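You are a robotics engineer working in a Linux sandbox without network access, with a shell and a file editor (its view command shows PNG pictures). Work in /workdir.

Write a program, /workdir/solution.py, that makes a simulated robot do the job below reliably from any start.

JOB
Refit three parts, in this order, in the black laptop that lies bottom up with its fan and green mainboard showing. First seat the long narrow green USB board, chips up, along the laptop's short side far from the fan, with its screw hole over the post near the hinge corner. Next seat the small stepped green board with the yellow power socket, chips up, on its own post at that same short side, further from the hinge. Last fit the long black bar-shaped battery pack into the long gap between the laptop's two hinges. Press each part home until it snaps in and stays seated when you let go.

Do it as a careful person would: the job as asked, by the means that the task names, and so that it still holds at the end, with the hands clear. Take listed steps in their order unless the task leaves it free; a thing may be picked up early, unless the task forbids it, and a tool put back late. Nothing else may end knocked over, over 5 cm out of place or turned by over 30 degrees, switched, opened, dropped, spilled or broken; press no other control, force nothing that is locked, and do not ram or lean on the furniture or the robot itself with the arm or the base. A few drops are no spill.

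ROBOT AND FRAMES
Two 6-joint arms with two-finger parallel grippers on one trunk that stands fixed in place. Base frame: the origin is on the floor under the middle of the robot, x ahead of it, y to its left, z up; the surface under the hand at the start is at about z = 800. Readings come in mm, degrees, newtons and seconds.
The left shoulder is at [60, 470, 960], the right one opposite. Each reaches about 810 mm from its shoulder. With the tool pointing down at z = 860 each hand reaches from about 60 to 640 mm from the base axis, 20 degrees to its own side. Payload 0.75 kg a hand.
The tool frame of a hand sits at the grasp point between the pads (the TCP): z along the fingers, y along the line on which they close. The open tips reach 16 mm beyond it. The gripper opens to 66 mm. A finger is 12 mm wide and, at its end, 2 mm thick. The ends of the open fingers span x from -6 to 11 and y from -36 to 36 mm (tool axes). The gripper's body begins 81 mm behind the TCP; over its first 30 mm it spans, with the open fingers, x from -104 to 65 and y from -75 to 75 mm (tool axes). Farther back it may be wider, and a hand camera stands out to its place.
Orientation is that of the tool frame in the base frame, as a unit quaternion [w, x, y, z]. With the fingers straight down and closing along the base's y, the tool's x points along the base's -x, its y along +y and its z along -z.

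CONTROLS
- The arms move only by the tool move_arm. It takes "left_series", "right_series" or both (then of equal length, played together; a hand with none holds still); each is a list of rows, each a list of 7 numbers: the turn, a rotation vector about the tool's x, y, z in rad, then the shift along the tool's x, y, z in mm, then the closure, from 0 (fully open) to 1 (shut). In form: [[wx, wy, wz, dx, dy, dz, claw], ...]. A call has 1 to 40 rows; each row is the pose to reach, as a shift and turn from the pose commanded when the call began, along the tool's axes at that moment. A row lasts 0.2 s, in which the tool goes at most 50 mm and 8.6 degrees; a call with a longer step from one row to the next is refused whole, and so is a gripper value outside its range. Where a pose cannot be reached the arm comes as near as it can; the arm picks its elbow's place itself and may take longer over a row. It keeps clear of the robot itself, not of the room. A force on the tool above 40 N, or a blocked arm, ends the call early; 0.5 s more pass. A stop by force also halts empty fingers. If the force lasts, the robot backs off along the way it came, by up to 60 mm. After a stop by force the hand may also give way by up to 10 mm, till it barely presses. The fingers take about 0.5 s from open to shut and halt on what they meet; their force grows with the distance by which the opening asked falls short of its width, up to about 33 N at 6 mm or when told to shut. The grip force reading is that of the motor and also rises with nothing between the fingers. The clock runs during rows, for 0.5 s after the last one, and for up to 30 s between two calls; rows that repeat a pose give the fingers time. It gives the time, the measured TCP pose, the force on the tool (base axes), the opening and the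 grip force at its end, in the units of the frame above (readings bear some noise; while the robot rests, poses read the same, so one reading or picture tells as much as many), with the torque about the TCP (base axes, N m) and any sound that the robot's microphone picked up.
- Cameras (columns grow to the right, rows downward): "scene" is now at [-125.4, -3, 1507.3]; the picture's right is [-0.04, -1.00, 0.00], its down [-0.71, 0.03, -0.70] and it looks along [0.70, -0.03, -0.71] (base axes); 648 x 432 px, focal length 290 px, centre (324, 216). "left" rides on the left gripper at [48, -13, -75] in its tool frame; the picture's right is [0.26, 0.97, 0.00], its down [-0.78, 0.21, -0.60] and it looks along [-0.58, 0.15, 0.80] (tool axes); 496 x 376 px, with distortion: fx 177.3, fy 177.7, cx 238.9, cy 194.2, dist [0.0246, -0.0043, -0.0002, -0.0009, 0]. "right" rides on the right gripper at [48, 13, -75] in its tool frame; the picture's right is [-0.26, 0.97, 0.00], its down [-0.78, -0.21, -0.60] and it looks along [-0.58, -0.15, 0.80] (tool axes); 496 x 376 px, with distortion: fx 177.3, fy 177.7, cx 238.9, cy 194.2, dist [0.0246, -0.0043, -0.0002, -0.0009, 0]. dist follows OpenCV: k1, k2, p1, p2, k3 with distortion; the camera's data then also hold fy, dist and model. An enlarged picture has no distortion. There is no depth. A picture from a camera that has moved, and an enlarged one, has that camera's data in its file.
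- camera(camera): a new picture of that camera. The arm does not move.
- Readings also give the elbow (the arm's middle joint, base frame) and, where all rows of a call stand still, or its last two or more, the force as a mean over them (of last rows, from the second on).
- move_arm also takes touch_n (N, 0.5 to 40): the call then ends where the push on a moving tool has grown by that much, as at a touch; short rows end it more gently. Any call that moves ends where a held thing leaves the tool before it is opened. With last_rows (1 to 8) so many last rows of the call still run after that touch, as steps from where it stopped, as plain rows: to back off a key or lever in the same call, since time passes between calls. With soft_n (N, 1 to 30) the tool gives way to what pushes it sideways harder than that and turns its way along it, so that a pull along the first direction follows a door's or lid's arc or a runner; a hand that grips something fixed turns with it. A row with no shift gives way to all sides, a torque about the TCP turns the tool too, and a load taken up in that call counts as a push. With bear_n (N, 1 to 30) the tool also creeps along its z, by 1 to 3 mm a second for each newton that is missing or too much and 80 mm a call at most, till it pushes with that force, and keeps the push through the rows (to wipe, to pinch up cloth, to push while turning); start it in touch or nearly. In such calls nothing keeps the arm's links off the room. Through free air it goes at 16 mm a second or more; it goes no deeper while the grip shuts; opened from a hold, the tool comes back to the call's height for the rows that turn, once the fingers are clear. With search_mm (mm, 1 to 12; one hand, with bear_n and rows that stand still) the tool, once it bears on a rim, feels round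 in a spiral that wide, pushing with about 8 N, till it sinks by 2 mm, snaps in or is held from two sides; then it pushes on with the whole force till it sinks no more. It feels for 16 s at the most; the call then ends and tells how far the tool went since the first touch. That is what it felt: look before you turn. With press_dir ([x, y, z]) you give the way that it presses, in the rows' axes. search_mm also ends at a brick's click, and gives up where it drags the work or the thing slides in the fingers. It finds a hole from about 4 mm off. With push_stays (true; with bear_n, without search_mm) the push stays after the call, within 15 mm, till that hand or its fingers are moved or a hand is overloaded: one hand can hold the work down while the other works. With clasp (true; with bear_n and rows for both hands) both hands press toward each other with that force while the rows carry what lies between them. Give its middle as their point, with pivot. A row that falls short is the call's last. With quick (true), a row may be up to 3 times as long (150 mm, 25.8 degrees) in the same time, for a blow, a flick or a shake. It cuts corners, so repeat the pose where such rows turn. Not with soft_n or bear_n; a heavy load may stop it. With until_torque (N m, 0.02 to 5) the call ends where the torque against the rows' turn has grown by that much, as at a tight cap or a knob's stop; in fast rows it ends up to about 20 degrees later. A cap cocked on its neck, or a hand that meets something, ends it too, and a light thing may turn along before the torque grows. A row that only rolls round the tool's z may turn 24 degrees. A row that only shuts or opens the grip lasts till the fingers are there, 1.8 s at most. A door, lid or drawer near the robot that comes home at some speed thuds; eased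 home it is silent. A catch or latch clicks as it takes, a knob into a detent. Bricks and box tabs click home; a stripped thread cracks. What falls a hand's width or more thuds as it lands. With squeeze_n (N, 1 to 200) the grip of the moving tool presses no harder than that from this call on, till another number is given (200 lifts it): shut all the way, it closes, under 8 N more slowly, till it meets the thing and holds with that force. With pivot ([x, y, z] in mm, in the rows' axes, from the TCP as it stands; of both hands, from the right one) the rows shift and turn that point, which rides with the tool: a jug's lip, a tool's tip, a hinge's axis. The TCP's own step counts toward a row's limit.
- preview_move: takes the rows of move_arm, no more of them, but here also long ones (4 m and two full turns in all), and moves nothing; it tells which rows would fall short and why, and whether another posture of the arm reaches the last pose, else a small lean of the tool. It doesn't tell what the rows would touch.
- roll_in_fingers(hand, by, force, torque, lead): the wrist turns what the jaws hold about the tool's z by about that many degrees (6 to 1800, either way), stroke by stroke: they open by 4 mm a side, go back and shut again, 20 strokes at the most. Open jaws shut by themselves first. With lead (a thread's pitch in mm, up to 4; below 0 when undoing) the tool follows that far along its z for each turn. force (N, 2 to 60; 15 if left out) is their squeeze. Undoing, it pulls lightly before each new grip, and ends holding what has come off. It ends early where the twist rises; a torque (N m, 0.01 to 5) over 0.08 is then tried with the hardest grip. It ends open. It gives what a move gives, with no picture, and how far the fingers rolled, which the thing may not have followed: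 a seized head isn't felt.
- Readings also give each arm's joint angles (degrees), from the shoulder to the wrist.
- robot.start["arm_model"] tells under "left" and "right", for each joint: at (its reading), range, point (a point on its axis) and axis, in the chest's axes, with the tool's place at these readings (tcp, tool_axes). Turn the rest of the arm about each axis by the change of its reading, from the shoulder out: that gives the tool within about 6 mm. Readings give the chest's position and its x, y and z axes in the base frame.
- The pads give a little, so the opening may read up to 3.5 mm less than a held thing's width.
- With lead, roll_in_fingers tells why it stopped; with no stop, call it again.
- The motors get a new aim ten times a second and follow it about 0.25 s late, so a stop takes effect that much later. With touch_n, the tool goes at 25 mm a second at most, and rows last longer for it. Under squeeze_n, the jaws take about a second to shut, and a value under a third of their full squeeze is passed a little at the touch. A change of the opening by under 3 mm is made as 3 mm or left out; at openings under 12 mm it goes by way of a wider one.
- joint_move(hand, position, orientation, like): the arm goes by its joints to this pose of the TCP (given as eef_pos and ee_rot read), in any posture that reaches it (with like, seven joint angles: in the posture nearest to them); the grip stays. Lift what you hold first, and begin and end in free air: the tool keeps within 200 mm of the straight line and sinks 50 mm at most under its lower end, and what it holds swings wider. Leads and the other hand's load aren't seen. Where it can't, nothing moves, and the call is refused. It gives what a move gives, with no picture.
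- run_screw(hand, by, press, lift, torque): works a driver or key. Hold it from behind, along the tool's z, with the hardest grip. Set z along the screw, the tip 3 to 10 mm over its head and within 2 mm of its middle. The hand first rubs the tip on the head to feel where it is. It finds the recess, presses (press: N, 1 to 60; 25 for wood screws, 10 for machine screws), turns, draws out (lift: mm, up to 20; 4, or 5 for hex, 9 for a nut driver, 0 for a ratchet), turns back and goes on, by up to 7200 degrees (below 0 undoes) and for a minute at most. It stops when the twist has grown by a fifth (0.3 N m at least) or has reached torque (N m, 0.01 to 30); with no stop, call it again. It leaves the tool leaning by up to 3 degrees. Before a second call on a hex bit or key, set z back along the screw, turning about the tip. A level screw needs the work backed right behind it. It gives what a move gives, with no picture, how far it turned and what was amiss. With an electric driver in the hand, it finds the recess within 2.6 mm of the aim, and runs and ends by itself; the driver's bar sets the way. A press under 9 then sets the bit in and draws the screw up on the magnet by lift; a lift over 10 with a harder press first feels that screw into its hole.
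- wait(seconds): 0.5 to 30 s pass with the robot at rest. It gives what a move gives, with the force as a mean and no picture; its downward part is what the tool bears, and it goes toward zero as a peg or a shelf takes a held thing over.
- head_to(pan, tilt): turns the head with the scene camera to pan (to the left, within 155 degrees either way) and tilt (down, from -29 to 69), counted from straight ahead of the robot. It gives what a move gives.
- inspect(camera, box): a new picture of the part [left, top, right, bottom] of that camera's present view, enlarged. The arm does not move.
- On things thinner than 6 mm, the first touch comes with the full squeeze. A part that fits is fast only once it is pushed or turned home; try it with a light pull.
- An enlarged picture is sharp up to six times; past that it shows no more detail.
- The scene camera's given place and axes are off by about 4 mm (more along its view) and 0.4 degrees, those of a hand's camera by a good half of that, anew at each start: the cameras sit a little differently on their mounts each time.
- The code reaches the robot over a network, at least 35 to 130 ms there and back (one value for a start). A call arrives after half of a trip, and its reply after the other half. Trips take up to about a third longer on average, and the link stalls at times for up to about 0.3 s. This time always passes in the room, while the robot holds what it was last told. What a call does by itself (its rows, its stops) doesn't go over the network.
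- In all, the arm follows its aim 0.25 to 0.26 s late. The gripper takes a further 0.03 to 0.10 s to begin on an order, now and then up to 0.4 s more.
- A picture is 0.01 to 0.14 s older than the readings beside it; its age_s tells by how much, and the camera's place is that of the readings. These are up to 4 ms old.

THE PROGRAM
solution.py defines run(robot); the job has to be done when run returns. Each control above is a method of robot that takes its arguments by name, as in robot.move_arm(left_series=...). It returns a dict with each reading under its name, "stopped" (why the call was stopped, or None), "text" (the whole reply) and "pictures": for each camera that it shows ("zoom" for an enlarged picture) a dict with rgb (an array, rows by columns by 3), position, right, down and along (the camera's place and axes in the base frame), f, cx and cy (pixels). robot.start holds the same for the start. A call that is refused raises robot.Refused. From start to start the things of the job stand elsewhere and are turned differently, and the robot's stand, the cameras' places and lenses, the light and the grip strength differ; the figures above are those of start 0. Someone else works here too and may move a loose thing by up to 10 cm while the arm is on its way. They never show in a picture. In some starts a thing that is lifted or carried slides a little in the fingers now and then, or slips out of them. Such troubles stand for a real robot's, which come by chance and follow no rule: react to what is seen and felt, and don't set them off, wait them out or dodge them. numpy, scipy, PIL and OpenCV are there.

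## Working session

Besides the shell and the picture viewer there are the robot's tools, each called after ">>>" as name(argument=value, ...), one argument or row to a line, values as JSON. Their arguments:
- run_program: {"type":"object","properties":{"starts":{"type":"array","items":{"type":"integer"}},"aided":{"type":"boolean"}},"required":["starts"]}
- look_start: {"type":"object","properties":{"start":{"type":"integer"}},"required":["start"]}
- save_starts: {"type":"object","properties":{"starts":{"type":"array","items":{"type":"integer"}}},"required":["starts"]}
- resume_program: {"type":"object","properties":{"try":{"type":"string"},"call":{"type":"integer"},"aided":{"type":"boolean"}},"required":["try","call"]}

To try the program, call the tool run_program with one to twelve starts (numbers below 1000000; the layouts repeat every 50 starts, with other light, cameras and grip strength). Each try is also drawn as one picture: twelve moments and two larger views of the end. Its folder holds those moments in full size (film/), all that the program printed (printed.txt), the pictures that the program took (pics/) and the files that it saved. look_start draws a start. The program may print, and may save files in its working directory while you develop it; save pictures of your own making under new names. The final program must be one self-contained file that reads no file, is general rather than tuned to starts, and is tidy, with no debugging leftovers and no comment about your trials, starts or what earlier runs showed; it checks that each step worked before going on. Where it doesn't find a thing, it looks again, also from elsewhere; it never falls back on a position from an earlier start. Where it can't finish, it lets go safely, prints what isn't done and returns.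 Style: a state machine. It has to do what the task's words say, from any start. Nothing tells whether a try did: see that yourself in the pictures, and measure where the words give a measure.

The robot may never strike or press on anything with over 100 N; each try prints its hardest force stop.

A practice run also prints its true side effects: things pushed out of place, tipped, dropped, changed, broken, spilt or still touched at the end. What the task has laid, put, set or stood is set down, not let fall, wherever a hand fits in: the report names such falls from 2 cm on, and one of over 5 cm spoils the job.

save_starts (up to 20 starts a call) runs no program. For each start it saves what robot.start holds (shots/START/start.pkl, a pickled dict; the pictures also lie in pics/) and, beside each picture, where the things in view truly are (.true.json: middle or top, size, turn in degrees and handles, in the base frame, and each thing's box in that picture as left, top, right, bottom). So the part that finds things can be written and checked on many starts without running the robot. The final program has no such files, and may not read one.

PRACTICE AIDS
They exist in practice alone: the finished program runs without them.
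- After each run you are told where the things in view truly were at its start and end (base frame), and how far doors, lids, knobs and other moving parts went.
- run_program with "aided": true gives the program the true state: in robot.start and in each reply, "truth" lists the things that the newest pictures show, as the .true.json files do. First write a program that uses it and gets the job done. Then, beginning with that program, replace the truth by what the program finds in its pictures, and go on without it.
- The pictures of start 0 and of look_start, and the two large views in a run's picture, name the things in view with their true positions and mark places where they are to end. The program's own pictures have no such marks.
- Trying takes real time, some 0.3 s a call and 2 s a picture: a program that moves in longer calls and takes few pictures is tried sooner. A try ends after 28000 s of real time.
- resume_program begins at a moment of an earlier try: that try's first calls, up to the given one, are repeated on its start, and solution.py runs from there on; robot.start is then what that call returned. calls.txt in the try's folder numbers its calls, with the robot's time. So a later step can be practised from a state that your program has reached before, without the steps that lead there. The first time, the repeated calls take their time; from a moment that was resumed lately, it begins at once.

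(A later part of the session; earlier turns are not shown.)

```bash
cd /workdir && ls && wc -l src/*.py && cat mk && cat src/e_job.py
```

```text
dev
lg
mk
old
pics
pp
runs
shots
sm
solution.py
src
ss
start0
tab.py
   69 src/a_head.py
   99 src/b_shapes.py
  195 src/c_vision.py
  243 src/d_arm.py
  692 src/e_job.py
   67 src/exp1.py
   22 src/exp2.py
   60 src/exp3.py
   24 src/exp4.py
   20 src/exp5.py
   32 src/exp6.py
    8 src/x_cant.py
   69 src/x_debug.py
   16 src/x_drop.py
   28 src/x_edge.py
    4 src/x_jack.py
   12 src/x_off.py
   17 src/x_press.py
   14 src/x_resume.py
   13 src/x_wall.py
 1704 total
#!/bin/bash
cd /workdir; cat src/{a_head,b_shapes,c_vision,d_arm,e_job}.py "$@" > solution.py; cp solution.py /tmp/sol_check.py; (cd /tmp; python3 -c "import sol_check")


# ---------------------------------------------------------------- the things

class Thing:
    """Something that the cameras can recognise by its drawing."""

    # Shares of its edges: enough to search no further, to know it anywhere, to know it where it is expected.
    SURE, CLEAR, LEAST = 0.78, 0.68, 0.6

    def __init__(self, name, shapes, spacing, lies=()):
        self.name, self.grain = name, 0.7 * spacing
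        self.model, self.sketch = Model(shapes, spacing), Model(shapes, 3 * spacing)
        self.lies = ((0, 0, 0), *lies)      # how it may have come to rest: two tilts and the rise of its middle
        self.faces = [self]                 # the same thing with each side up that it is known by

    def find(self, picture, guess, spread, **options):
        share, place = self.match(picture, guess, spread, **options)
        if share < self.LEAST:
            raise Trouble(f"the {self.name} is not where it was")
        return place

    def match(self, picture, guess, spread, prior=None, span=10, turn=8):
        """The share of its edges that a picture confirms, and its place; the search widens while that is poor."""
        share, place = refine(picture, self.model, guess, spread, prior)
        chance = np.random.default_rng(0)
        for trial in range(43):
            if share > self.SURE or trial >= 3 and share > self.CLEAR:
                break
            if trial < 3:
                start = self.shifted(picture, guess, self.model.centre, (0, 7, -7)[trial], 0, 0)
                starts = search(picture, self.sketch, start, span, turn, self.grain)
            elif trial % 4 == 3:
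                start = self.shifted(picture, guess, self.model.centre, *chance.normal(0, (7, 8, 8)))
                starts = search(picture, self.sketch, start, span, turn, self.grain, keep=1)
            else:
                starts = [self.shifted(picture, place, chance.choice(self.model.points), *chance.normal(0, (7, 6, 6)))]
            for start in starts:
                fit = refine(picture, self.model, start, LOOSE, reaches=(10, 8, 6, 4, 3, 2, 2))
                if fit[0] > share + 0.03:
                    share, place = fit
        return share, place

    @staticmethod
    def shifted(picture, place, pivot, height, about_x, about_y):
        """A place tilted about a pivot and raised along the line of sight through it."""
        toward = picture.camera[:3, 3] - apply(place, pivot)
        tilted = place @ pose(pivot) @ tilt(about_x, about_y) @ pose(-pivot)
        return pose(toward * height / max(toward[2], 50)) @ tilted


class Part(Thing):
    """A thing to be fitted, and how to handle it."""

    def __init__(self, name, shapes, spacing, *, seat, hulls, toe, yaw, lean, opening, width, berths,
                 spot=None, play=None, neck=None, flank=None, firm=False, zoom=1.3, lies=(), front=None):
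        super().__init__(name, shapes, spacing, lies)
        self.seat = seat                                    # its frame in the laptop
        self.hulls = [corners(*hull) for hull in hulls]     # boxes round it, the body first
        self.toe, self.yaw, self.lean = toe, yaw, lean      # where and how the fingers take it
        self.opening, self.width = opening, width           # the grip before and after shutting
        self.berths = [flat(x, y, 0) for x, y in berths]    # where beside the laptop it can be laid down
        self.spot = spot                                    # where a fingertip can press it
        self.play = play                                    # how far off its seat it may come down
        self.neck = neck                                    # where the fingers can pinch it in its seat
        self.firm = firm                                    # whether it is pushed home through the grip
        self.zoom = zoom                                    # of a picture that shows it with enough of the laptop
        self.front = front                                  # of a board that lies upside down: the board chips up
        # Toe, turn and lean of the fingers: for its way to the seat, and for fetching it from wherever it fell.
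        self.holds = [(toe, 0, lean) for lean in (15, 25, 30, 35, 38, 41) if lean >= 35 or not front]
        sides = [(toe, 0), (toe, 180)] + [(flank, turn) for turn in (90, -90) if flank]
        self.odd_holds = [(*side, lean) for side in sides for lean in (0, 15, 25, 35, 41, 55)]
        foot = pose((*toe[:2], 0))                          # a board may be let go canted, which lengthens the reach
        self.cants, self.slants = ([foot @ tilt(*cant) @ inv(foot) for cant in (cants[:1] if firm else cants)]
                                   for cants in (SEAT_CANTS, TABLE_CANTS))
        if front:
            self.faces.append(front)
            front.faces.append(self)

    def misfit(self, error):
        """How far, sideways and upward, it is from its seat at this error."""
        shifts = apply(error, self.hulls[0]) - self.hulls[0]
        centre = shifts.mean(axis=0)
        return max(np.hypot(*centre[:2]), 0.6 * np.hypot(*shifts[:, :2].T).max()), centre[2]


LOOSE, KNOWN = (8, 8, 8, 5, 5, 5), (3, 3, 2, 1.5, 1.5, 3)
SEAT_CANTS = ((0, 0), (4, 0), (-4, 0), (8, 0), (-8, 0), (8, -3), (-8, -3), (12, -3), (-12, -3))
TABLE_CANTS = ((0, 0), (0, -20), (0, 20), (15, 0), (-15, 0))
LAPTOP = Thing("laptop", LAPTOP_SHAPES, 2)
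LAPTOP_SIZE, LAPTOP_FLOOR, LAPTOP_RIM, LAPTOP_TOP = np.array([118, 170]), 12, 15.5, 18
BESIDE, LEANING = ((-90, -215), (-40, -215), (10, -215)), ((35, 0, 6), (-35, 0, 6))
PLUG = (26, 13, 8)      # the end of the battery's plug

# The boards sit so near the laptop's rim that the fingers have to let go of them before the press.
USB = Part("USB board", USB_SHAPES, 1, seat=flat(-78.15, -142.35, 12.7), hulls=[(-33, 80, -28, 9, 0, 5)],
           toe=(-9, -19.4, 2.6), yaw=0, lean=35, opening=23, width=13, berths=BESIDE, spot=(28, -10, 1), play=1.2)
JACK = Part("power socket board", JACK_SHAPES, 0.7, seat=flat(40.75, -143.85, 10.3), hulls=[(-40, 5, -25, 5, 0, 6)],
            toe=(-32, -13.7, 2.9), yaw=0, lean=35, opening=30, width=19, berths=BESIDE, spot=(-21, -12.5, 5.3),
            play=1.1, neck=(-9, -1.6, 2), flank=(-29.5, -18, 2.9), lies=LEANING)
# In place of a seat, a board that lies upside down has a spot on the table where it can be turned over.
JACK_BACK = Part(JACK.name, JACK_BACK_SHAPES, 0.7, seat=flat(-40, -240, 0), hulls=[(-40, 4, -4, 25, 0, 6.6)],
                 toe=(-32, 13.7, 1.2), yaw=0, lean=38, opening=30, width=19, berths=[(x, -240) for x, _ in BESIDE],
                 flank=(-29.5, 18, 1.5), lies=LEANING, front=JACK)
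# The battery is lowered a little off the wall of its gap.
BATTERY = Part("battery pack", BATTERY_SHAPES, 1, seat=flat(-109, -0.3, 7.2),
               hulls=[(-10, 10, -114, 114, 0, 18), (0, 26, 1, 25, 4, 12)],
               toe=(0, -5, 8), yaw=-90, lean=25, opening=36, width=18.5, berths=[(-175, 0)], spot=(0, 0, 18),
               play=0.8, firm=True, zoom=1.05, lies=[(0, -25, 2), (0, -90, 1)])
PARTS = [USB, JACK, BATTERY]


# ---------------------------------------------------------------- the job

# An arm, its tool in the part's frame, the part's place, the joints to start from, how easily it is reached, and what
# speaks against it.
Grasp = namedtuple("Grasp", "arm tool place joints ease cost")


class Job:
    """The state machine: each state does one step, checks it and returns the next state."""

    PARKS = {"left": (430, 380, 1040), "right": (430, -330, 1040)}
    VIEWS = ((480, -170), (450, 170))
    ATTEMPTS = 10           # setbacks borne for one part
    PINCH = 6               # N; the grip on a board
    TOUCH = 9               # N; an upward force reading beyond the joints' friction
    EASY = 48               # degrees; the elbow's bend from which the arm is not near its stretch
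    DETOUR = 10             # degrees of that bend which a change of hands has to gain
    ROOM = 30               # from a part's middle to the laptop, within which the fingers may meet its wall
    CARRY = LAPTOP_TOP + 14

    def __init__(self, robot):
        self.link = Link(robot)
        self.arms = {side: Arm(self.link, side) for side in self.PARKS}
        self.arm = self.arms["right"]
        self.todo = list(PARTS)
        self.surveyed = {}      # rough places of the things
        self.laptop = None      # the laptop, the present part and the table under it by the working hand's camera
        self.place = None
        self.ground = None
        self.grasp_pose = None  # the tool in the part's frame, as planned
        self.held = None        # the part in the tool's frame, while it is gripped
        self.span = None        # the fingers' opening in that grip
        self.cant = None        # how it is tilted over its seat
        self.berth = None       # where on the table the part can be laid down
        self.clear = False      # whether it was found flat on the table, with room round it
        self.relayed = False    # whether it is on its way to the other hand
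        self.pressed = False    # whether it has been pressed since it was laid on its seat
        self.pinches = 0        # how often it has been straightened there
        self.setbacks = 0

    @property
    def part(self):
        return self.todo[0]

    @property
    def seat(self):
        return self.laptop @ self.part.seat

    @property
    def snapped(self):
        return self.link.sounds[-1:] == ["snap"]

    def run(self):
        state = self.prepare
        while state:
            try:
                state = state()
            except Trouble as trouble:
                self.set_back(f"{state.__name__}: {trouble}")
                state = self.recover if self.setbacks < self.ATTEMPTS + 5 else None
        print("Not done: " + ", ".join(part.name for part in self.todo) if self.todo else "All three parts are seated.")

    def set_back(self, reason):
        print(reason)
        self.setbacks += 1

    # ---- states

    def prepare(self):
        """Take both hands out of the head camera's way and measure their cameras."""
        for arm in self.arms.values():
            for lean in (55, 65, 45):
                self.park(arm, lean)
                if arm.calibrate():
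                    break
        return self.survey

    def survey(self):
        """Find the laptop and the parts with the head camera."""
        self.link("head_to", pan=(0, 12, -12)[self.setbacks % 3], tilt=50)
        camera = camera_frame(self.link("camera", camera="scene")["pictures"]["scene"])

        def look(point, zoom):
            return self.link.enlarge("scene", camera, point, zoom)

        for thing in (LAPTOP, *self.todo):
            stops = [(500, 30, 2)] if thing is LAPTOP else [(*stop, 5) for stop in self.last_seen(thing)]
            stops += [(*view, 3) for view in self.VIEWS]
            if not any(self.spot(thing, look, *stop) for stop in stops):
                if thing is LAPTOP:
                    raise Trouble("the laptop is not in sight")
                if thing is self.part:
                    return self.seek
            self.laptop = self.surveyed[LAPTOP]
        return self.plan

    def seek(self):
        """Look for the part from close by, with the hands' cameras."""
        for x, y in (*self.last_seen(self.part), self.seat[:2, 3], *self.VIEWS):
            views = [(arm, flat(x, y, TABLE + 90, arm.bearing((x, y)) + turn) @ hand((-50, 0, 0), 0, 35))
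                     for arm in self.arms.values() for turn in (-30, 30)]
            arm, view = max(views, key=lambda option: option[0].bend(option[1]))
            if not arm.bend(view):
                continue
            self.change_to(arm)
            arm.swing(view)
            arm.grip(66)
            if self.spot(self.part, lambda point, zoom: arm.look(point, zoom / 3), x, y, 4.5):
                return self.plan
        raise Trouble(f"the {self.part.name} is not in sight")

    def plan(self):
        """Choose the arm, its grasp and the part's way."""
        if self.part not in self.surveyed:
            return self.recover
        self.laptop, self.place, self.pressed = self.surveyed[LAPTOP], self.surveyed[self.part], False
        if self.part.firm and self.place[2, 2] < 0.5:
            return self.roll_back
        arm = self.choose_route()
        if arm is None:
            raise Trouble(f"the {self.part.name} is out of reach")
        self.change_to(arm)
        return self.approach

    def approach(self):
        """Bring the hand over the part and find it with the hand's camera."""
        arm, part, expected = self.arm, self.part, self.place
        arm.swing(arm.above(expected @ self.grasp_pose, 110))
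        arm.move(arm.above(expected @ self.grasp_pose, 55))
        arm.grip(part.opening + 20)
        centre = apply(expected, part.model.centre)
        self.place = part.find(arm.look(centre, 1.8), expected, LOOSE, span=45, turn=15)
        self.clear = self.gap(centre) > self.ROOM and min(expected[2, 2], self.place[2, 2]) > np.cos(np.radians(11))
        return self.grasp if self.clear else self.inspect

    def grasp(self):
        """Lower the open fingers round the part and shut them."""
        arm, part = self.arm, self.part
        arm.grip(part.opening)
        self.steer(self.sight_grasp, clear=8, tolerance=1.6, heights=(-0.9, 0.9))
        arm.grip(0, squeeze_n=200 if part.firm else self.PINCH)
        if abs(arm.opening - part.width) > 2.6:
            raise Trouble(f"the fingers missed the {part.name}")
        self.sight_grasp()
        self.held, self.span = inv(arm.pose) @ self.place, arm.opening
        if self.snapped:
            return self.release
        ground = self.place if self.clear else self.laptop
        self.ground = ground @ flat(*(inv(ground) @ arm.pose)[:2, 3], 0, -heading(ground))
        if self.clear and not self.relayed:
            self.berth = self.place
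        elif self.berth is None:
            self.berth = self.laptop @ part.berths[0]
        return self.lay_down if self.relayed else self.turn_over if part.front else self.carry

    def carry(self):
        """Bring the part over its seat."""
        over = up(self.CARRY) @ self.level(self.seat)
        self.transport(over @ self.choose_cant(over, self.part.cants) @ inv(self.held))
< truncated lines 310-437 >
...s)]
        self.set_down(max(tools, key=lambda tool: min(self.ease(arm, tool, joints=arm.joints), self.EASY)))
        arm.grip(24)
        arm.move(pose(15 * self.berth[:3, 1] + (0, 0, 6)) @ arm.pose, step=4)
        return self.recover

    def roll_back(self):
        """Roll a battery that lies on its side upright again, by sweeping the shut fingers against its plug."""
        part = self.part

        def tool(ahead, height):
            plug = flat(*apply(self.place, PLUG), heading(self.place @ tilt(0, 90)))
            return plug @ hand((ahead, 0, height), part.yaw, part.lean)

        arm = max(self.arms.values(), key=lambda arm: arm.bend(tool(-70, 50), tool(30, -8)))
        self.change_to(arm)
        self.set_back(f"the {part.name} lies on its side")
        arm.swing(tool(-70, 50))
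        self.sight_laptop(self.wide_view())
        self.place = self.laptop @ inv(self.surveyed[LAPTOP]) @ self.place
        arm.grip(0)
        arm.settle(tool(-22, -8))
        arm.move(tool(25, -8), step=4)
        return self.recover

    def recover(self):
        """Get the hand free and look at everything anew."""
        arm = self.arm
        if self.held is not None:
            arm.grip(0)
            if arm.opening > 2 and self.setbacks < self.ATTEMPTS + 2:
                if self.snapped:
                    return self.release
                return self.lay_down if arm.opening > self.span - 3 or self.part.front else self.topple
            self.surveyed[self.part], self.held = arm.pose @ self.held, None
        self.withdraw(arm)
        return self.survey if self.todo and self.setbacks < self.ATTEMPTS else self.finish

    def finish(self):
        """Take the hands clear."""
        for arm in self.arms.values():
            self.withdraw(arm)

    # ---- moves that the states share

    def park(self, arm, lean=55):
        arm.swing(flat(*self.PARKS[arm.side], 180) @ tilt(180, -lean))

    def withdraw(self, arm):
        """Take a hand from wherever it is to its parking place."""
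        if arm.pose[2, 3] < TABLE + 60:
            if arm.closure == 1:
                arm.grip(arm.opening + 7)
            arm.move(arm.above(arm.pose, 30), step=8)
        if arm.pose[2, 3] < TABLE + 120:
            arm.move(arm.above(arm.pose, 60))
        self.park(arm)

    def change_to(self, arm):
        if arm is not self.arm:
            self.withdraw(self.arm)
            self.arm = arm

    def transport(self, goal):
        """Lift the held part just clear of the laptop and bring the tool over a goal."""
        arm = self.arm
        arm.move(arm.above(arm.pose, max(self.CARRY - self.clearance(arm.pose), 0)), step=8)
        self.check_grip()
        arm.move(up(self.CARRY - self.clearance(goal)) @ goal, step=20)
        self.check_grip()

    def set_down(self, tool):
        self.transport(tool)
        self.lower(tool)

    def lower(self, tool):
        """Lower the held part, under a tool pose, until it touches the table."""
        arm, goal = self.arm, up(-self.clearance(tool)) @ tool
        arm.settle(up(10) @ goal)
        for height in range(6, -16, -2):
            if arm.force[2] < self.TOUCH:
                arm.nudge(up(height) @ goal)
        self.surveyed[self.part], self.held = arm.pose @ self.held, None

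    def steer(self, sight, clear, tolerance, heights):
        """Come down on the goal that sight measures; below the height clear, only while in line with it."""
        arm, loose = self.arm, not self.snapped
        for count in range(30):
            goal, across, height = sight()
            slack = 1 + count / 20
            touching = height < clear and arm.force[2] > self.TOUCH
            down = heights[0] * slack < height < heights[1] * slack + (1 if touching else 0)
            if loose and self.snapped or down and across < tolerance * slack:
                return
            if height > clear + 14:
                arm.settle(up(clear + 8) @ goal)
            elif height > clear + 3 or across > 3 * tolerance or touching:
                arm.settle(up(clear) @ goal)
            elif across > tolerance * slack:
                arm.nudge(up(max(height, 3.5)) @ goal)
            else:
                arm.nudge(up(max(height - 3, 0)) @ goal)
        raise Trouble("the hand does not come down where it should")

    def push(self):
        """Press down ever harder until the part snaps in, then ease off to a light touch; tells whether it did."""
        arm, down = self.arm, -self.laptop[:3, 2]
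        start = arm.joints
        for newtons in range(4, 29, 3):
            if self.snapped or np.linalg.norm(arm.force) > 33:
                break
            arm.lean_on(start, newtons * down)
        arm.lean_on(arm.joints, down)
        return self.snapped

    # ---- choices and checks

    def gap(self, points):
        """How far points lie outside the laptop's outline."""
        return (np.abs(apply(inv(self.laptop), points)[..., :2]) - LAPTOP_SIZE).max(axis=-1)

    def crowding(self, tool):
        """How far the open fingers, at a tool pose beside the laptop, would reach into its wall or the table."""
        finger = np.linspace(*np.split(FINGER_HULLS[0], 2), 50).reshape(-1, 3) + (0, self.part.opening / 2, 0)
        points = apply(tool, np.vstack([finger, finger * (1, -1, 1)]))
        heights = apply(inv(self.laptop), points)[:, 2]
        return -min(self.gap(points[heights < LAPTOP_RIM]).min(initial=0), 3 * heights.min())

    def level(self, place):
        """The frame on the table under a place, level as the working hand sees it."""
        return flat(*(place - self.ground)[:2, 3], 0) @ self.ground @ flat(0, 0, 0, heading(place))

    def clearance(self, tool):
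        """How high the held part's lowest corner is over the table at a tool pose."""
        return apply(inv(self.level(tool)) @ tool @ self.held, self.part.hulls[0])[:, 2].min()

    def ease(self, arm, *tools, joints=None):
        """The elbow's least bend through some tool poses; 0 where out of reach or the gripper's body would touch."""
        body = np.vstack([apply(tool, BODY) for tool in tools])
        if np.any(apply(inv(self.laptop), body)[:, 2] < 4 + LAPTOP_TOP * (self.gap(body) < 8)):
            return 0.0
        return arm.bend(*tools, joints=joints)

    def grasps(self, place, holds, hovering=False):
        """The Grasps in which an arm can take the part at a place; hovering: with the working hand over it."""
        part, options = self.part, []
        arms, joints = ([self.arm], self.arm.joints) if hovering else (self.arms.values(), None)
        beside = hovering and 0 < self.gap(apply(place, part.model.centre)) < self.ROOM
        rolls = (0, 6, -6, 12, -12) if self.setbacks else (0,)
        sidesteps = (0, 0.5, -0.5, 1, -1) if beside else (0,)
        for arm, (toe, turn, lean), roll, side in product(arms, holds, rolls, sidesteps):
            tool = hand(toe, part.yaw + turn + 14 * side, lean, roll) @ pose((0, 3.2 * np.sign(side), 0))
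            cost = 2 * abs(roll) + abs(lean - part.lean) / 20 + 4 * bool(turn) + abs(side)
            cost += 20 * beside * self.crowding(place @ tool)
            ease = self.ease(arm, place @ tool, joints=joints)
            if ease:
                options.append(Grasp(arm, tool, place, joints, ease, cost))
        return options

    def choose_grasp(self, grasps, ends):
        """The merit, grasp and end of the best way to one of some ends, which are pairs of a place and its cost."""
        def merit(grasp, end, ease):
            return min(ease, self.EASY) + ease / 1000 - grasp.cost - end[1]

        best = (-999, None, None)
        for grasp, end in sorted(product(grasps, ends), key=lambda pair: -merit(*pair, pair[0].ease)):
            if merit(grasp, end, grasp.ease) <= best[0]:
                break
            first, last = grasp.place @ grasp.tool, up(2) @ end[0] @ grasp.tool
            ease = self.ease(grasp.arm, first, up(self.CARRY) @ blend(first, last, 0.5), last, joints=grasp.joints)
            if ease and merit(grasp, end, ease) > best[0]:
                best = merit(grasp, end, ease), grasp, end[0]
        return best

    def choose_route(self, hovering=False):
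        """Choose the grasp, and a berth if the part had better be laid down on the way; gives the arm, or None."""
        part, self.relayed = self.part, False
        seats = [(self.seat @ cant, angle(cant)) for cant in part.cants]
        grasps = self.grasps(self.place, part.holds, hovering)
        merit, grasp, _ = self.choose_grasp(grasps, seats)
        if merit < self.EASY - self.DETOUR and self.setbacks:
            grasps += self.grasps(self.place, part.odd_holds, hovering)
        middle = pose(part.hulls[0].mean(axis=0))
        spins = [middle @ flat(0, 0, 0, turn) @ inv(middle) for turn in range(-135, 136, 45)]
        for site in self.laptop @ part.berths:
            if merit < self.EASY - self.DETOUR:
                berths = [(site @ spin @ cant, angle(spin) / 3 + angle(cant)) for spin in spins for cant in part.slants
                          if self.gap(apply(site @ spin, part.hulls[0])).min() > 10]
                first = self.choose_grasp(grasps, berths)
                onward = self.choose_grasp(self.grasps(site, part.holds), seats)
                detour = min(first[0], onward[0]) - self.DETOUR
                if detour > merit:
                    merit, (_, grasp, self.berth), self.relayed = detour, first, True
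        self.grasp_pose = grasp and grasp.tool
        return grasp and grasp.arm

    def choose_cant(self, place, cants):
        """The least tilt of the held part over a place that the arm's reach asks for."""
        arm = self.arm
        eases = [self.ease(arm, up(2) @ place @ cant @ inv(self.held), joints=arm.joints) for cant in cants]
        if not any(eases):
            raise Trouble(f"the {self.part.name} cannot be brought to its place as it is held")
        return cants[np.argmax([min(ease, self.EASY) - angle(cant) - 99 * (not ease)
                                for ease, cant in zip(eases, cants)])]

    def choose_tip(self):
        """The tool's pose, in the part's frame, in which the arm best presses it."""
        part, arm, options = self.part, self.arm, []
        spot = apply(inv(self.laptop) @ self.place, part.spot)
        for turn, lean, roll in product(range(-50, 51, 10), (part.lean, 40, 44, 47), (0, 10, -10)):
            tool = self.laptop @ hand(spot, part.yaw + turn, lean, roll)
            ease = self.ease(arm, tool, joints=arm.joints)
            options.append((min(ease, self.EASY + 10 * (not roll)) - abs(turn) / 10 - lean / 3 - abs(roll) / 3, tool))
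        return inv(self.place) @ max(options, key=lambda option: option[0])[1]

    def check_grip(self):
        if self.arm.opening < self.span - 3:
            raise Trouble(f"the {self.part.name} has slipped in the fingers")

    # ---- looks

    def last_seen(self, thing):
        return [apply(self.surveyed[thing], thing.model.centre)[:2]] if thing in self.surveyed else []

    def spot(self, thing, look, x, y, zoom):
        """Search the view round x, y for a thing, note its place and which side is up; tells whether it is there."""
        view = look((x, y, TABLE), zoom)
        for face in thing.faces:
            whole, middle = face is LAPTOP, face.model.centre
            for option in search(view, face.sketch, flat(x, y, TABLE), 850 / zoom, 180, 3 if whole else 1.5):
                picture = look(apply(option, middle), 4 if whole else 6)
                for *tilts, rise in face.lies:
                    rested = tilt(*tilts) @ pose(-middle)
                    share, place = face.match(picture, option @ pose(middle) @ rested, LOOSE, span=6)
                    if share > face.CLEAR:
                        self.note(face, picture, place, rested, rise)
                        self.todo = [face if part is thing else part for part in self.todo]
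                        return True
        return False

    def note(self, thing, picture, place, rested, rise):
        """Keep a place seen from afar, moved along the line of sight to the height at which the thing must lie."""
        middle = thing.model.centre
        eye, centre = picture.camera[:3, 3], apply(place, middle)
        height = TABLE + middle[2] + rise + (0 if thing is LAPTOP else LAPTOP_FLOOR * (self.gap(centre) < 0))
        centre = eye + (centre - eye) * (height - eye[2]) / (centre - eye)[2]
        usual = flat(*centre, heading(place @ inv(rested))) @ rested
        askew = angle(inv(usual) @ place) > 15
        self.surveyed[thing] = pose(centre, place[:3, :3]) @ pose(-middle) if askew else usual

    def sight_grasp(self):
        """Look at the part; gives the tool's goal and how far, sideways and upward, the fingers are from it."""
        arm, part = self.arm, self.part
        self.place = part.find(arm.look(apply(self.place, part.model.centre), 1.6), self.place, KNOWN, turn=15)
        miss = apply(inv(self.place) @ arm.pose, TOE) - apply(self.grasp_pose, TOE)
        return self.place @ self.grasp_pose, np.hypot(*miss[:2]), miss[2]

    def wide_view(self):
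        """A picture of the part with enough of the laptop."""
        middle = apply(self.place, self.part.model.centre)
        inward = self.laptop[:3, 3] - middle
        return self.arm.look(middle + 18 * inward / np.linalg.norm(inward), self.part.zoom)

    def sight_laptop(self, picture):
        for hull in self.part.hulls:
            picture.hide(apply(self.place, hull))
        self.laptop = LAPTOP.find(picture, self.laptop, LOOSE, span=45)

    def sight_seat(self):
        """Look at the held part; gives the tool's goal and how far, sideways and upward, the part is from its seat."""
        self.check_grip()
        part, self.place = self.part, self.arm.pose @ self.held
        picture = self.wide_view()
        self.place = part.find(picture, self.place, KNOWN)
        self.held = inv(self.arm.pose) @ self.place
        self.sight_laptop(picture)
        if self.cant is None:
            self.cant = self.choose_cant(self.seat, part.cants)
        tips = apply(part.seat @ self.cant @ inv(self.held), [TOE + (0, side * part.width / 2, 0) for side in (1, -1)])
        rise = max(LAPTOP_RIM - tips[:, 2].min(), -apply(self.cant, part.hulls[0])[:, 2].min())
        goal = self.seat @ up(rise) @ self.cant
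        return goal @ inv(self.held), *part.misfit(inv(goal) @ self.place)

    def sight_lying(self):
        """Look at the part where it lies; gives how far, sideways and upward, it is from its seat."""
        self.sight_laptop(self.wide_view())
        picture = self.arm.look(apply(self.place, self.part.model.centre), 1.8)
        near = self.part.misfit(inv(self.seat) @ self.place)[0] < 8
        self.place = self.part.find(picture, self.place, KNOWN, prior=self.seat if near else None)
        return self.part.misfit(inv(self.seat) @ self.place)


def run(robot):
    Job(robot).run()
```

```bash
cd /workdir && sed -n 232,385p src/e_job.py
```

```text
        if arm is None:
            raise Trouble(f"the {self.part.name} is out of reach")
        self.change_to(arm)
        return self.approach

    def approach(self):
        """Bring the hand over the part and find it with the hand's camera."""
        arm, part, expected = self.arm, self.part, self.place
        arm.swing(arm.above(expected @ self.grasp_pose, 110))
        arm.move(arm.above(expected @ self.grasp_pose, 55))
        arm.grip(part.opening + 20)
        centre = apply(expected, part.model.centre)
        self.place = part.find(arm.look(centre, 1.8), expected, LOOSE, span=45, turn=15)
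        self.clear = self.gap(centre) > self.ROOM and min(expected[2, 2], self.place[2, 2]) > np.cos(np.radians(11))
        return self.grasp if self.clear else self.inspect

    def grasp(self):
        """Lower the open fingers round the part and shut them."""
        arm, part = self.arm, self.part
        arm.grip(part.opening)
        self.steer(self.sight_grasp, clear=8, tolerance=1.6, heights=(-0.9, 0.9))
        arm.grip(0, squeeze_n=200 if part.firm else self.PINCH)
        if abs(arm.opening - part.width) > 2.6:
            raise Trouble(f"the fingers missed the {part.name}")
        self.sight_grasp()
        self.held, self.span = inv(arm.pose) @ self.place, arm.opening
        if self.snapped:
            return self.release
        ground = self.place if self.clear else self.laptop
        self.ground = ground @ flat(*(inv(ground) @ arm.pose)[:2, 3], 0, -heading(ground))
        if self.clear and not self.relayed:
            self.berth = self.place
        elif self.berth is None:
            self.berth = self.laptop @ part.berths[0]
        return self.lay_down if self.relayed else self.turn_over if part.front else self.carry

    def carry(self):
        """Bring the part over its seat."""
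        over = up(self.CARRY) @ self.level(self.seat)
        self.transport(over @ self.choose_cant(over, self.part.cants) @ inv(self.held))
        return self.land

    def land(self):
        """Lower the part on to its seat and, if it bears that, push it home through the grip."""
        part, self.cant, self.pressed = self.part, None, False
        for tries_left in (2, 1, 0):
            self.steer(self.sight_seat, clear=6, tolerance=part.play, heights=(-5, 2))
            if not part.firm or self.push() or not tries_left:
                break
            self.arm.move(self.arm.above(self.arm.pose, 8), step=4)
        return self.release

    def release(self):
        """Let go and rise. The grip on a seated part is slackened first, since a jolt can spring it out."""
        arm = self.arm
        self.place, self.held = arm.pose @ self.held, None
        if self.snapped:
            arm.grip(arm.opening - 1)
        arm.grip(self.part.opening)
        arm.move(arm.above(arm.pose, 25), step=6)
        return self.inspect

    def inspect(self):
        """With the hand off the part, decide whether it is done, needs a press or has to be laid anew."""
        part = self.part
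        self.arm.grip(part.opening + 10)
        self.surveyed[part], self.clear = self.place, False
        across, height = self.sight_lying()
        twist = abs(heading(inv(self.seat) @ self.place))
        if self.snapped:
            if twist > 2.5 and part.neck and self.pinches < 3:
                return self.straighten
            if across > 3 or height > 3:
                raise Trouble(f"the {part.name} was heard to snap in but is not seen in its seat")
            return self.next_part
        if across < 2.5 and height < 4 and twist < 4 + self.setbacks and not (self.pressed or part.front):
            return self.press
        self.set_back(f"the {part.name} lies loose")
        if self.setbacks >= self.ATTEMPTS:
            return self.finish
        if self.choose_route(hovering=True):
            return self.grasp
        self.surveyed[part] = self.surveyed[LAPTOP] @ inv(self.laptop) @ self.place
        self.withdraw(self.arm)
        return self.plan

    def press(self):
        """Press the part home with the shut fingertips."""
        arm, tip, self.pressed = self.arm, self.choose_tip(), True
        arm.settle(up(15) @ self.place @ tip)
        self.sight_lying()
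        arm.grip(0)
        arm.settle(up(6) @ self.place @ tip)
        for height in (3, 0, -2):
            if arm.force[2] < self.TOUCH and not self.snapped:
                arm.nudge(up(height) @ self.place @ tip)
        self.push()
        arm.move(arm.above(arm.pose, 25), step=6)
        return self.inspect

    def straighten(self):
        """Pinch the neck of a board that has snapped in askew, which turns it into line with the fingers."""
        arm, part = self.arm, self.part
        self.pinches += 1
        tools = [hand(part.neck, part.yaw, lean, roll) for roll in (0, 8, -8) for lean in (35, 38, 30)]
        tool = max(self.seat @ tools, key=lambda tool: min(self.ease(arm, tool, joints=arm.joints), self.EASY - 10))
        if self.ease(arm, tool, joints=arm.joints):
            self.grasp_pose = inv(self.place) @ tool
            arm.grip(20)
            self.steer(self.sight_grasp, clear=7, tolerance=0.7, heights=(-1, 1))
            arm.grip(0, squeeze_n=self.PINCH)
            arm.grip(20)
            arm.move(arm.above(arm.pose, 25), step=6)
        return self.inspect

    def next_part(self):
        self.todo.pop(0)
        self.link.sounds.clear()
        self.setbacks, self.pinches, self.berth = 0, 0, None
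        self.arm.move(self.arm.above(self.arm.pose, 60))
        return self.plan if self.todo else self.finish

    def lay_down(self):
        """Set the held part down on the table."""
        self.setbacks += 1
        berth = self.level(self.berth)
        self.set_down(berth @ self.choose_cant(berth, self.part.slants) @ inv(self.held))
        return self.recover

    def turn_over(self):
        """Roll the wrist until the board hangs by its end, stand it on that, and let it swing down chips up."""
        arm, part = self.arm, self.part
        length = part.hulls[0][:, 0].max() - part.toe[0]

        def tools(site):
            ahead = site @ hand((0, 0, length + 15), 0, part.lean)
            return ahead, *(site @ hand((x, 0, z), 180, -50) for x, z in ((0, length + 15), (-length, 12)))

        def ease(site):
            ahead, *rolled = tools(site)
            return min(self.ease(arm, ahead, joints=arm.joints), self.ease(arm, *rolled), self.EASY)

        sites = self.laptop @ part.berths
        site = max((self.level(site) @ flat(0, 0, 0, turn) for turn in (0, -25, 25, 50) for site in sites), key=ease)
        self.set_back(f"the {part.name} is upside down")
        if not ease(site):
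            return self.lay_down
        ahead, hanging, _ = tools(site)
        self.transport(ahead)
        arm.move(ahead)
        arm.swing(hanging)
        arm.grip(0, squeeze_n=4 * self.PINCH)
        self.check_grip()
        self.lower(hanging)
```

```bash
cd /workdir && cat src/a_head.py src/d_arm.py
```

```text
"""Refits the USB board, the power socket board and the battery pack in the opened laptop.

The head camera finds the things. The hand cameras then measure part and laptop in one picture, by fitting drawings of
their edges, so that the arms' own errors drop out. A part counts as done when it was heard to snap in and is seen in
its seat with the hand off it. Lengths are in mm; a frame is a 4 x 4 matrix.
"""
import re
from collections import namedtuple
from itertools import product

import cv2
import numpy as np
from scipy.spatial.transform import Rotation

TABLE = 800.0
inv = np.linalg.inv


class Trouble(Exception):
    """A step did not do what it should."""


# ---------------------------------------------------------------- frames

def rot(vector):
    return Rotation.from_rotvec(vector).as_matrix()


def rotvec(frame):
    return Rotation.from_matrix(frame[:3, :3]).as_rotvec()


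def pose(position=(0, 0, 0), turn=np.eye(3)):
    frame = np.eye(4)
    frame[:3, :3], frame[:3, 3] = turn, position
    return frame


def flat(x, y, z, yaw=0.0):
    return pose((x, y, z), rot((0, 0, np.radians(yaw))))


def up(height):
    return pose((0, 0, height))


def tilt(about_x, about_y):
    return pose(turn=rot(np.radians((about_x, 0, 0))) @ rot(np.radians((0, about_y, 0))))


def apply(frame, points):
    return np.asarray(points, float) @ frame[:3, :3].T + frame[:3, 3]


def heading(frame):
    return np.degrees(np.arctan2(frame[1, 0], frame[0, 0]))


def angle(frame):
    return np.degrees(np.linalg.norm(rotvec(frame)))


def blend(start, end, share):
    turn = start[:3, :3] @ rot(share * rotvec(inv(start) @ end))
    return pose(start[:3, 3] + share * (end[:3, 3] - start[:3, 3]), turn)


def corners(x0, x1, y0, y1, z0, z1):
    return np.array([(x, y, z) for x in (x0, x1) for y in (y0, y1) for z in (z0, z1)], float)


# ---------------------------------------------------------------- the robot

class Link:
    """The robot's controls, with a record of the snaps and pops that its microphone has heard."""

    def __init__(self, robot):
        self.robot, self.start, self.sounds = robot, robot.start, []

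    def __call__(self, control, **arguments):
        try:
            reply = getattr(self.robot, control)(**arguments)
        except self.robot.Refused as refusal:
            raise Trouble(f"{control} was refused: {refusal}")
        self.sounds += re.findall("snap|pop", str(reply.get("heard")))
        return reply

    def enlarge(self, name, camera, point, zoom):
        """An enlarged picture round a point, from the named camera that now has the given frame."""
        lens = self.start["pictures"][name]
        size = np.array(lens["rgb"].shape[1::-1])
        x, y, z = apply(inv(camera), point)
        half = size / zoom / 2
        middle = np.clip(np.array([x, y]) / max(z, 1) * lens["f"] + (lens["cx"], lens["cy"]), half, size - half)
        box = [int(edge) for edge in (*(middle - half), *(middle + half))]
        return Picture(self("inspect", camera=name, box=box)["pictures"]["zoom"])


TOE = np.array([-2.5, 0, 16])                       # the fingertips' low corner, in tool axes
BODY = np.array([(-104, 0, -81), (65, 0, -62)])     # the corners of the gripper's body and of its camera
FINGER_HULLS = (
    np.vstack([corners(-3.3, 8.3, -0.7, 2.6, 16.5, 16.5), corners(-21, 19, 3, 25, -35, -35)]),
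    corners(-21, 22, 2, 29, -62, -31), corners(-30, 10, 2, 33, -85, -50))


def hand(toe, yaw, lean, roll=0):
    """A tool pose that leans, fingers first, toward yaw, with the camera in front and the tips' low corner at toe."""
    return flat(*toe, yaw) @ tilt(roll, -lean) @ tilt(180, 0) @ pose(-TOE)


class Arm:
    """One arm: its kinematics, moves that lead the joints by their friction, and the hand's camera."""

    JOINTS = [0, 1, 3, 4, 5, 6]
    FRICTION = np.radians([0.12, 1.25, 0.4, 0.15, 0.2, 0.1])
    TREMOR = np.radians([0.08, 0.2, 0.25, 0.25, 0.2, 0.25])
    STIFFNESS = 1000 * np.array([100, 230, 230, 70, 80, 20])
    WEIGHTS = np.array([1, 1, 1, 200, 200, 200.0])
    MARGIN = np.radians(2)
    BLOCKED = 14        # N; an upward force reading against which the hand goes no lower

    def __init__(self, link, side):
        self.link, self.side = link, side
        model, chest = link.start["arm_model"][side], np.array(link.start["chest position"])
        self.zero, self.limits = np.radians(model["at"])[self.JOINTS], np.radians(model["range"])[self.JOINTS]
        self.pivots = np.array(model["point"])[self.JOINTS] + chest
        self.axes = np.array(model["axis"])[self.JOINTS]
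        self.axes /= np.linalg.norm(self.axes, axis=1)[:, None]
        self.home = pose(model["tcp"] + chest, Rotation.from_matrix(np.transpose(model["tool_axes"])).as_matrix())
        self.note(link.start)
        self.aim, self.closure = self.joints.copy(), 0.0
        self.band = np.c_[np.zeros(6), self.FRICTION]
        self.doubt = np.array([np.diag([0.02, 0.25 * friction]) ** 2 for friction in self.FRICTION])
        self.eye = inv(self.pose) @ camera_frame(link.start["pictures"][side])

    def forward(self, joints):
        """The tool's pose and its Jacobian."""
        frame, pivots, axes = np.eye(4), [], []
        for pivot, axis, turn in zip(self.pivots, self.axes, rot(self.axes * (joints - self.zero)[:, None])):
            pivots.append(apply(frame, pivot))
            axes.append(frame[:3, :3] @ axis)
            frame = frame @ pose(pivot - turn @ pivot, turn)
        frame = frame @ self.home
        return frame, np.vstack([np.cross(axes, frame[:3, 3] - np.array(pivots)).T, np.transpose(axes)])

    def solve(self, target, joints, rounds=40):
        """Joint angles for a tool pose near the given ones, or None."""
        for _ in range(rounds):
            frame, jacobian = self.forward(joints)
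            miss = np.r_[target[:3, 3] - frame[:3, 3], rotvec(target @ inv(frame))] * self.WEIGHTS
            if np.abs(miss).max() < 0.01:
                return joints
            jacobian *= self.WEIGHTS[:, None]
            step = np.linalg.solve(jacobian.T @ jacobian + np.eye(6) * (1 + 0.05 * miss @ miss), jacobian.T @ miss)
            joints = np.clip(joints + step, *self.limits.T)
        return None

    def bearing(self, point):
        """The direction from the shoulder to a point, in degrees."""
        x, y = point - self.pivots[1, :2]
        return np.degrees(np.arctan2(y, x))

    def posture(self, target):
        """Elbow-up joint angles for a tool pose, or None."""
        waist = np.radians(self.bearing(target[:2, 3])) * self.axes[0, 2]
        for roll in (0, -2.2, 2.2):
            joints = self.solve(target, np.array([waist, 0.6, 1.3, 0, 1.1, roll]), 80)
            if joints is not None and joints[4] > 0:
                return joints
        return None

    def bend(self, *targets, joints=None):
        """The elbow's least bend in degrees through some tool poses; less if the wrist is cramped, 0 out of reach."""
        least = np.pi
        for target in targets:
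            joints = self.posture(target) if joints is None else self.solve(target, joints, 80)
            if joints is None or np.abs(self.limits - joints[:, None]).min() < self.MARGIN:
                return 0.0
            least = min(least, joints[2], 2.5 * joints[4], 4 * np.abs(self.limits[5] - joints[5]).min())
        return np.degrees(max(least, 0))

    def above(self, target, height):
        """A tool pose that much higher, and nearer to the shoulder as far as the reach asks for it."""
        turn, least = np.radians(self.bearing(target[:2, 3])), min(self.bend(target) - 2, 45)
        for back in (0, 0.15, 0.3, 0.6):
            higher = pose(height * np.array([-back * np.cos(turn), -back * np.sin(turn), 1])) @ target
            if self.bend(higher) > max(least, 0):
                break
        return higher

    def note(self, reply):
        self.opening = reply[self.side + "_grip_width"]
        self.force = np.array(reply.get(self.side + "_mean force", reply[self.side + "_wrist_force"]))
        joints = np.radians(reply[self.side + "_joint angles"])[self.JOINTS]
        frame, jacobian = self.forward(joints)
        self.joints = joints + np.linalg.pinv(jacobian[:3]) @ (reply[self.side + "_eef_pos"] - frame[:3, 3])
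        self.pose = self.forward(self.joints)[0]

    def send(self, aims, rest=2, **options):
        """Command a series of joint angles."""
        poses = [self.forward(self.aim)[0]]
        for aim in aims:
            last, target = poses[-1], self.forward(aim)[0]
            step = inv(last) @ target
            count = int(max(np.linalg.norm(step[:3, 3]) / 45, angle(step) / 8)) + 1
            poses += [blend(last, target, (k + 1) / count) for k in range(count)]
        poses += poses[-1:] * rest
        for first in range(0, len(poses) - 1, 40):
            steps = [inv(poses[first]) @ target for target in poses[first + 1:first + 41]]
            rows = [[*rotvec(step).tolist(), *step[:3, 3].tolist(), float(self.closure)] for step in steps]
            reply = self.link("move_arm", **{self.side + "_series": rows}, **options)
            self.note(reply)
            if reply["stopped"]:
                self.aim = self.joints.copy()
                self.doubt[:, 0, 0] += (0.5 * self.FRICTION) ** 2
                raise Trouble(f"the {self.side} arm was stopped: {reply['stopped']}")
        self.aim = aims[-1]

    def follow(self, path):
        """Lead the joints along a series of angles, each by its friction band."""
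        if self.force[2] > self.BLOCKED and self.forward(path[-1])[0][2, 3] < self.pose[2, 3] - 2 < TABLE + 60:
            raise Trouble("the hand has come down on something")
        before, turned, way, aims = self.joints, self.joints, np.zeros(6), []
        for joints in path:
            moving = np.abs(joints - turned) > self.TREMOR / 4
            way, turned = np.where(moving, np.sign(joints - turned), way), np.where(moving, joints, turned)
            aims.append(joints + self.band[:, 0] + way * self.band[:, 1])
        self.send(aims)
        self.learn(self.joints - before, way)

    def learn(self, travel, way):
        """Update each joint's band (middle, half width) from how far it trails its command."""
        self.doubt[:, 0, 0] += (0.05 * np.abs(travel).max()) ** 2 + (self.TREMOR / 3) ** 2
        for k, (band, doubt) in enumerate(zip(self.band, self.doubt)):
            row = np.array([1, way[k]])
            surprise = self.aim[k] - self.joints[k] - row @ band
            if way[k] and (abs(travel[k]) > 0.001 or surprise * way[k] > 0):
                gain = doubt @ row / (row @ doubt @ row + self.TREMOR[k] ** 2)
                band += gain * surprise
                doubt -= np.outer(gain, row @ doubt)
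        self.band[:, 1] = np.clip(self.band[:, 1], 0.4 * self.FRICTION, 2 * self.FRICTION)

    def move(self, target, step=25.0):
        """Go straight to a tool pose."""
        change = inv(self.pose) @ target
        count = int(max(np.linalg.norm(change[:3, 3]) / step, angle(change) / min(7, step))) + 1
        path = [self.joints]
        for k in range(count):
            path.append(self.solve(blend(self.pose, target, (k + 1) / count), path[-1]))
            if path[-1] is None:
                raise Trouble("the way is out of reach")
        self.follow(path[1:])

    def swing(self, target):
        """Go through free air to a far or much turned tool pose."""
        goal = self.posture(target)
        if goal is None:
            raise Trouble("the place is out of reach")
        count = int(np.max(np.abs(goal - self.joints) / np.radians([4, 4, 4, 7, 7, 7]))) + 1
        self.follow(np.linspace(self.joints, goal, count + 1)[1:])

    def nudge(self, target):
        """A small step toward a tool pose that leaves alone the joints that would gain little."""
        weights = np.array([1, 1, 0.6, 50, 50, 50])
        jacobian = self.forward(self.joints)[1] * weights[:, None]
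        miss = np.r_[target[:3, 3] - self.pose[:3, 3], rotvec(target @ inv(self.pose))] * weights
        options = []
        for choice in range(64):
            used = jacobian * [choice >> k & 1 for k in range(6)]
            step = np.linalg.solve(used.T @ used + 100 * np.eye(6), used.T @ miss)
            options.append((np.sum((miss - used @ step) ** 2) + 0.25 * np.sum((used * self.TREMOR) ** 2), step))
        self.follow([self.joints + min(options, key=lambda option: option[0])[1]])

    def settle(self, target):
        """Go to a tool pose and correct until the readings agree with it."""
        for _ in range(6):
            miss = target[:3, 3] - self.pose[:3, 3]
            if np.hypot(*miss[:2]) < 0.7 and abs(miss[2]) < 2 and angle(inv(self.pose) @ target) < 0.8:
                break
            if np.linalg.norm(miss) > 5:
                self.move(target, step=10)
            else:
                self.nudge(target)

    def lean_on(self, joints, force):
        """Make the joints' springs, at these angles, give a force at the tool over and above their friction."""
        wind = self.forward(joints)[1][:3].T @ force / self.STIFFNESS
        way = np.tanh(10 * wind / np.abs(wind).max())
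        self.send([joints + self.band[:, 0] + way * self.band[:, 1] + wind], rest=3)

    def grip(self, opening, **options):
        self.closure = max(1 - opening / 66, 0)
        self.send([self.aim], rest=5, **options)

    def look(self, point, zoom):
        """An enlarged picture round a point, with the fingers masked."""
        picture = self.link.enlarge(self.side, self.pose @ self.eye, point, zoom)
        picture.camera = self.pose @ self.eye
        for hull in FINGER_HULLS:
            for side in (1, -1):
                picture.hide(apply(self.pose, (hull + (0, self.opening / 2, 0)) * (1, side, 1)))
        return picture

    def calibrate(self):
        """Measure where the camera sits relative to the open fingertips; tells whether they were clearly seen."""
        picture = self.link.enlarge(self.side, self.eye, (2.5, 0, 14), 2.2)
        picture.camera = self.eye
        share, tips = refine(picture, Fingers(self.opening), np.eye(4), (3, 3, 3, 0.1, 0.1, 0.1),
                             reaches=(24, 18, 12, 8, 5, 3, 2))
        if share > 0.7:
            self.eye = inv(tips) @ self.eye
        return share > 0.7
```

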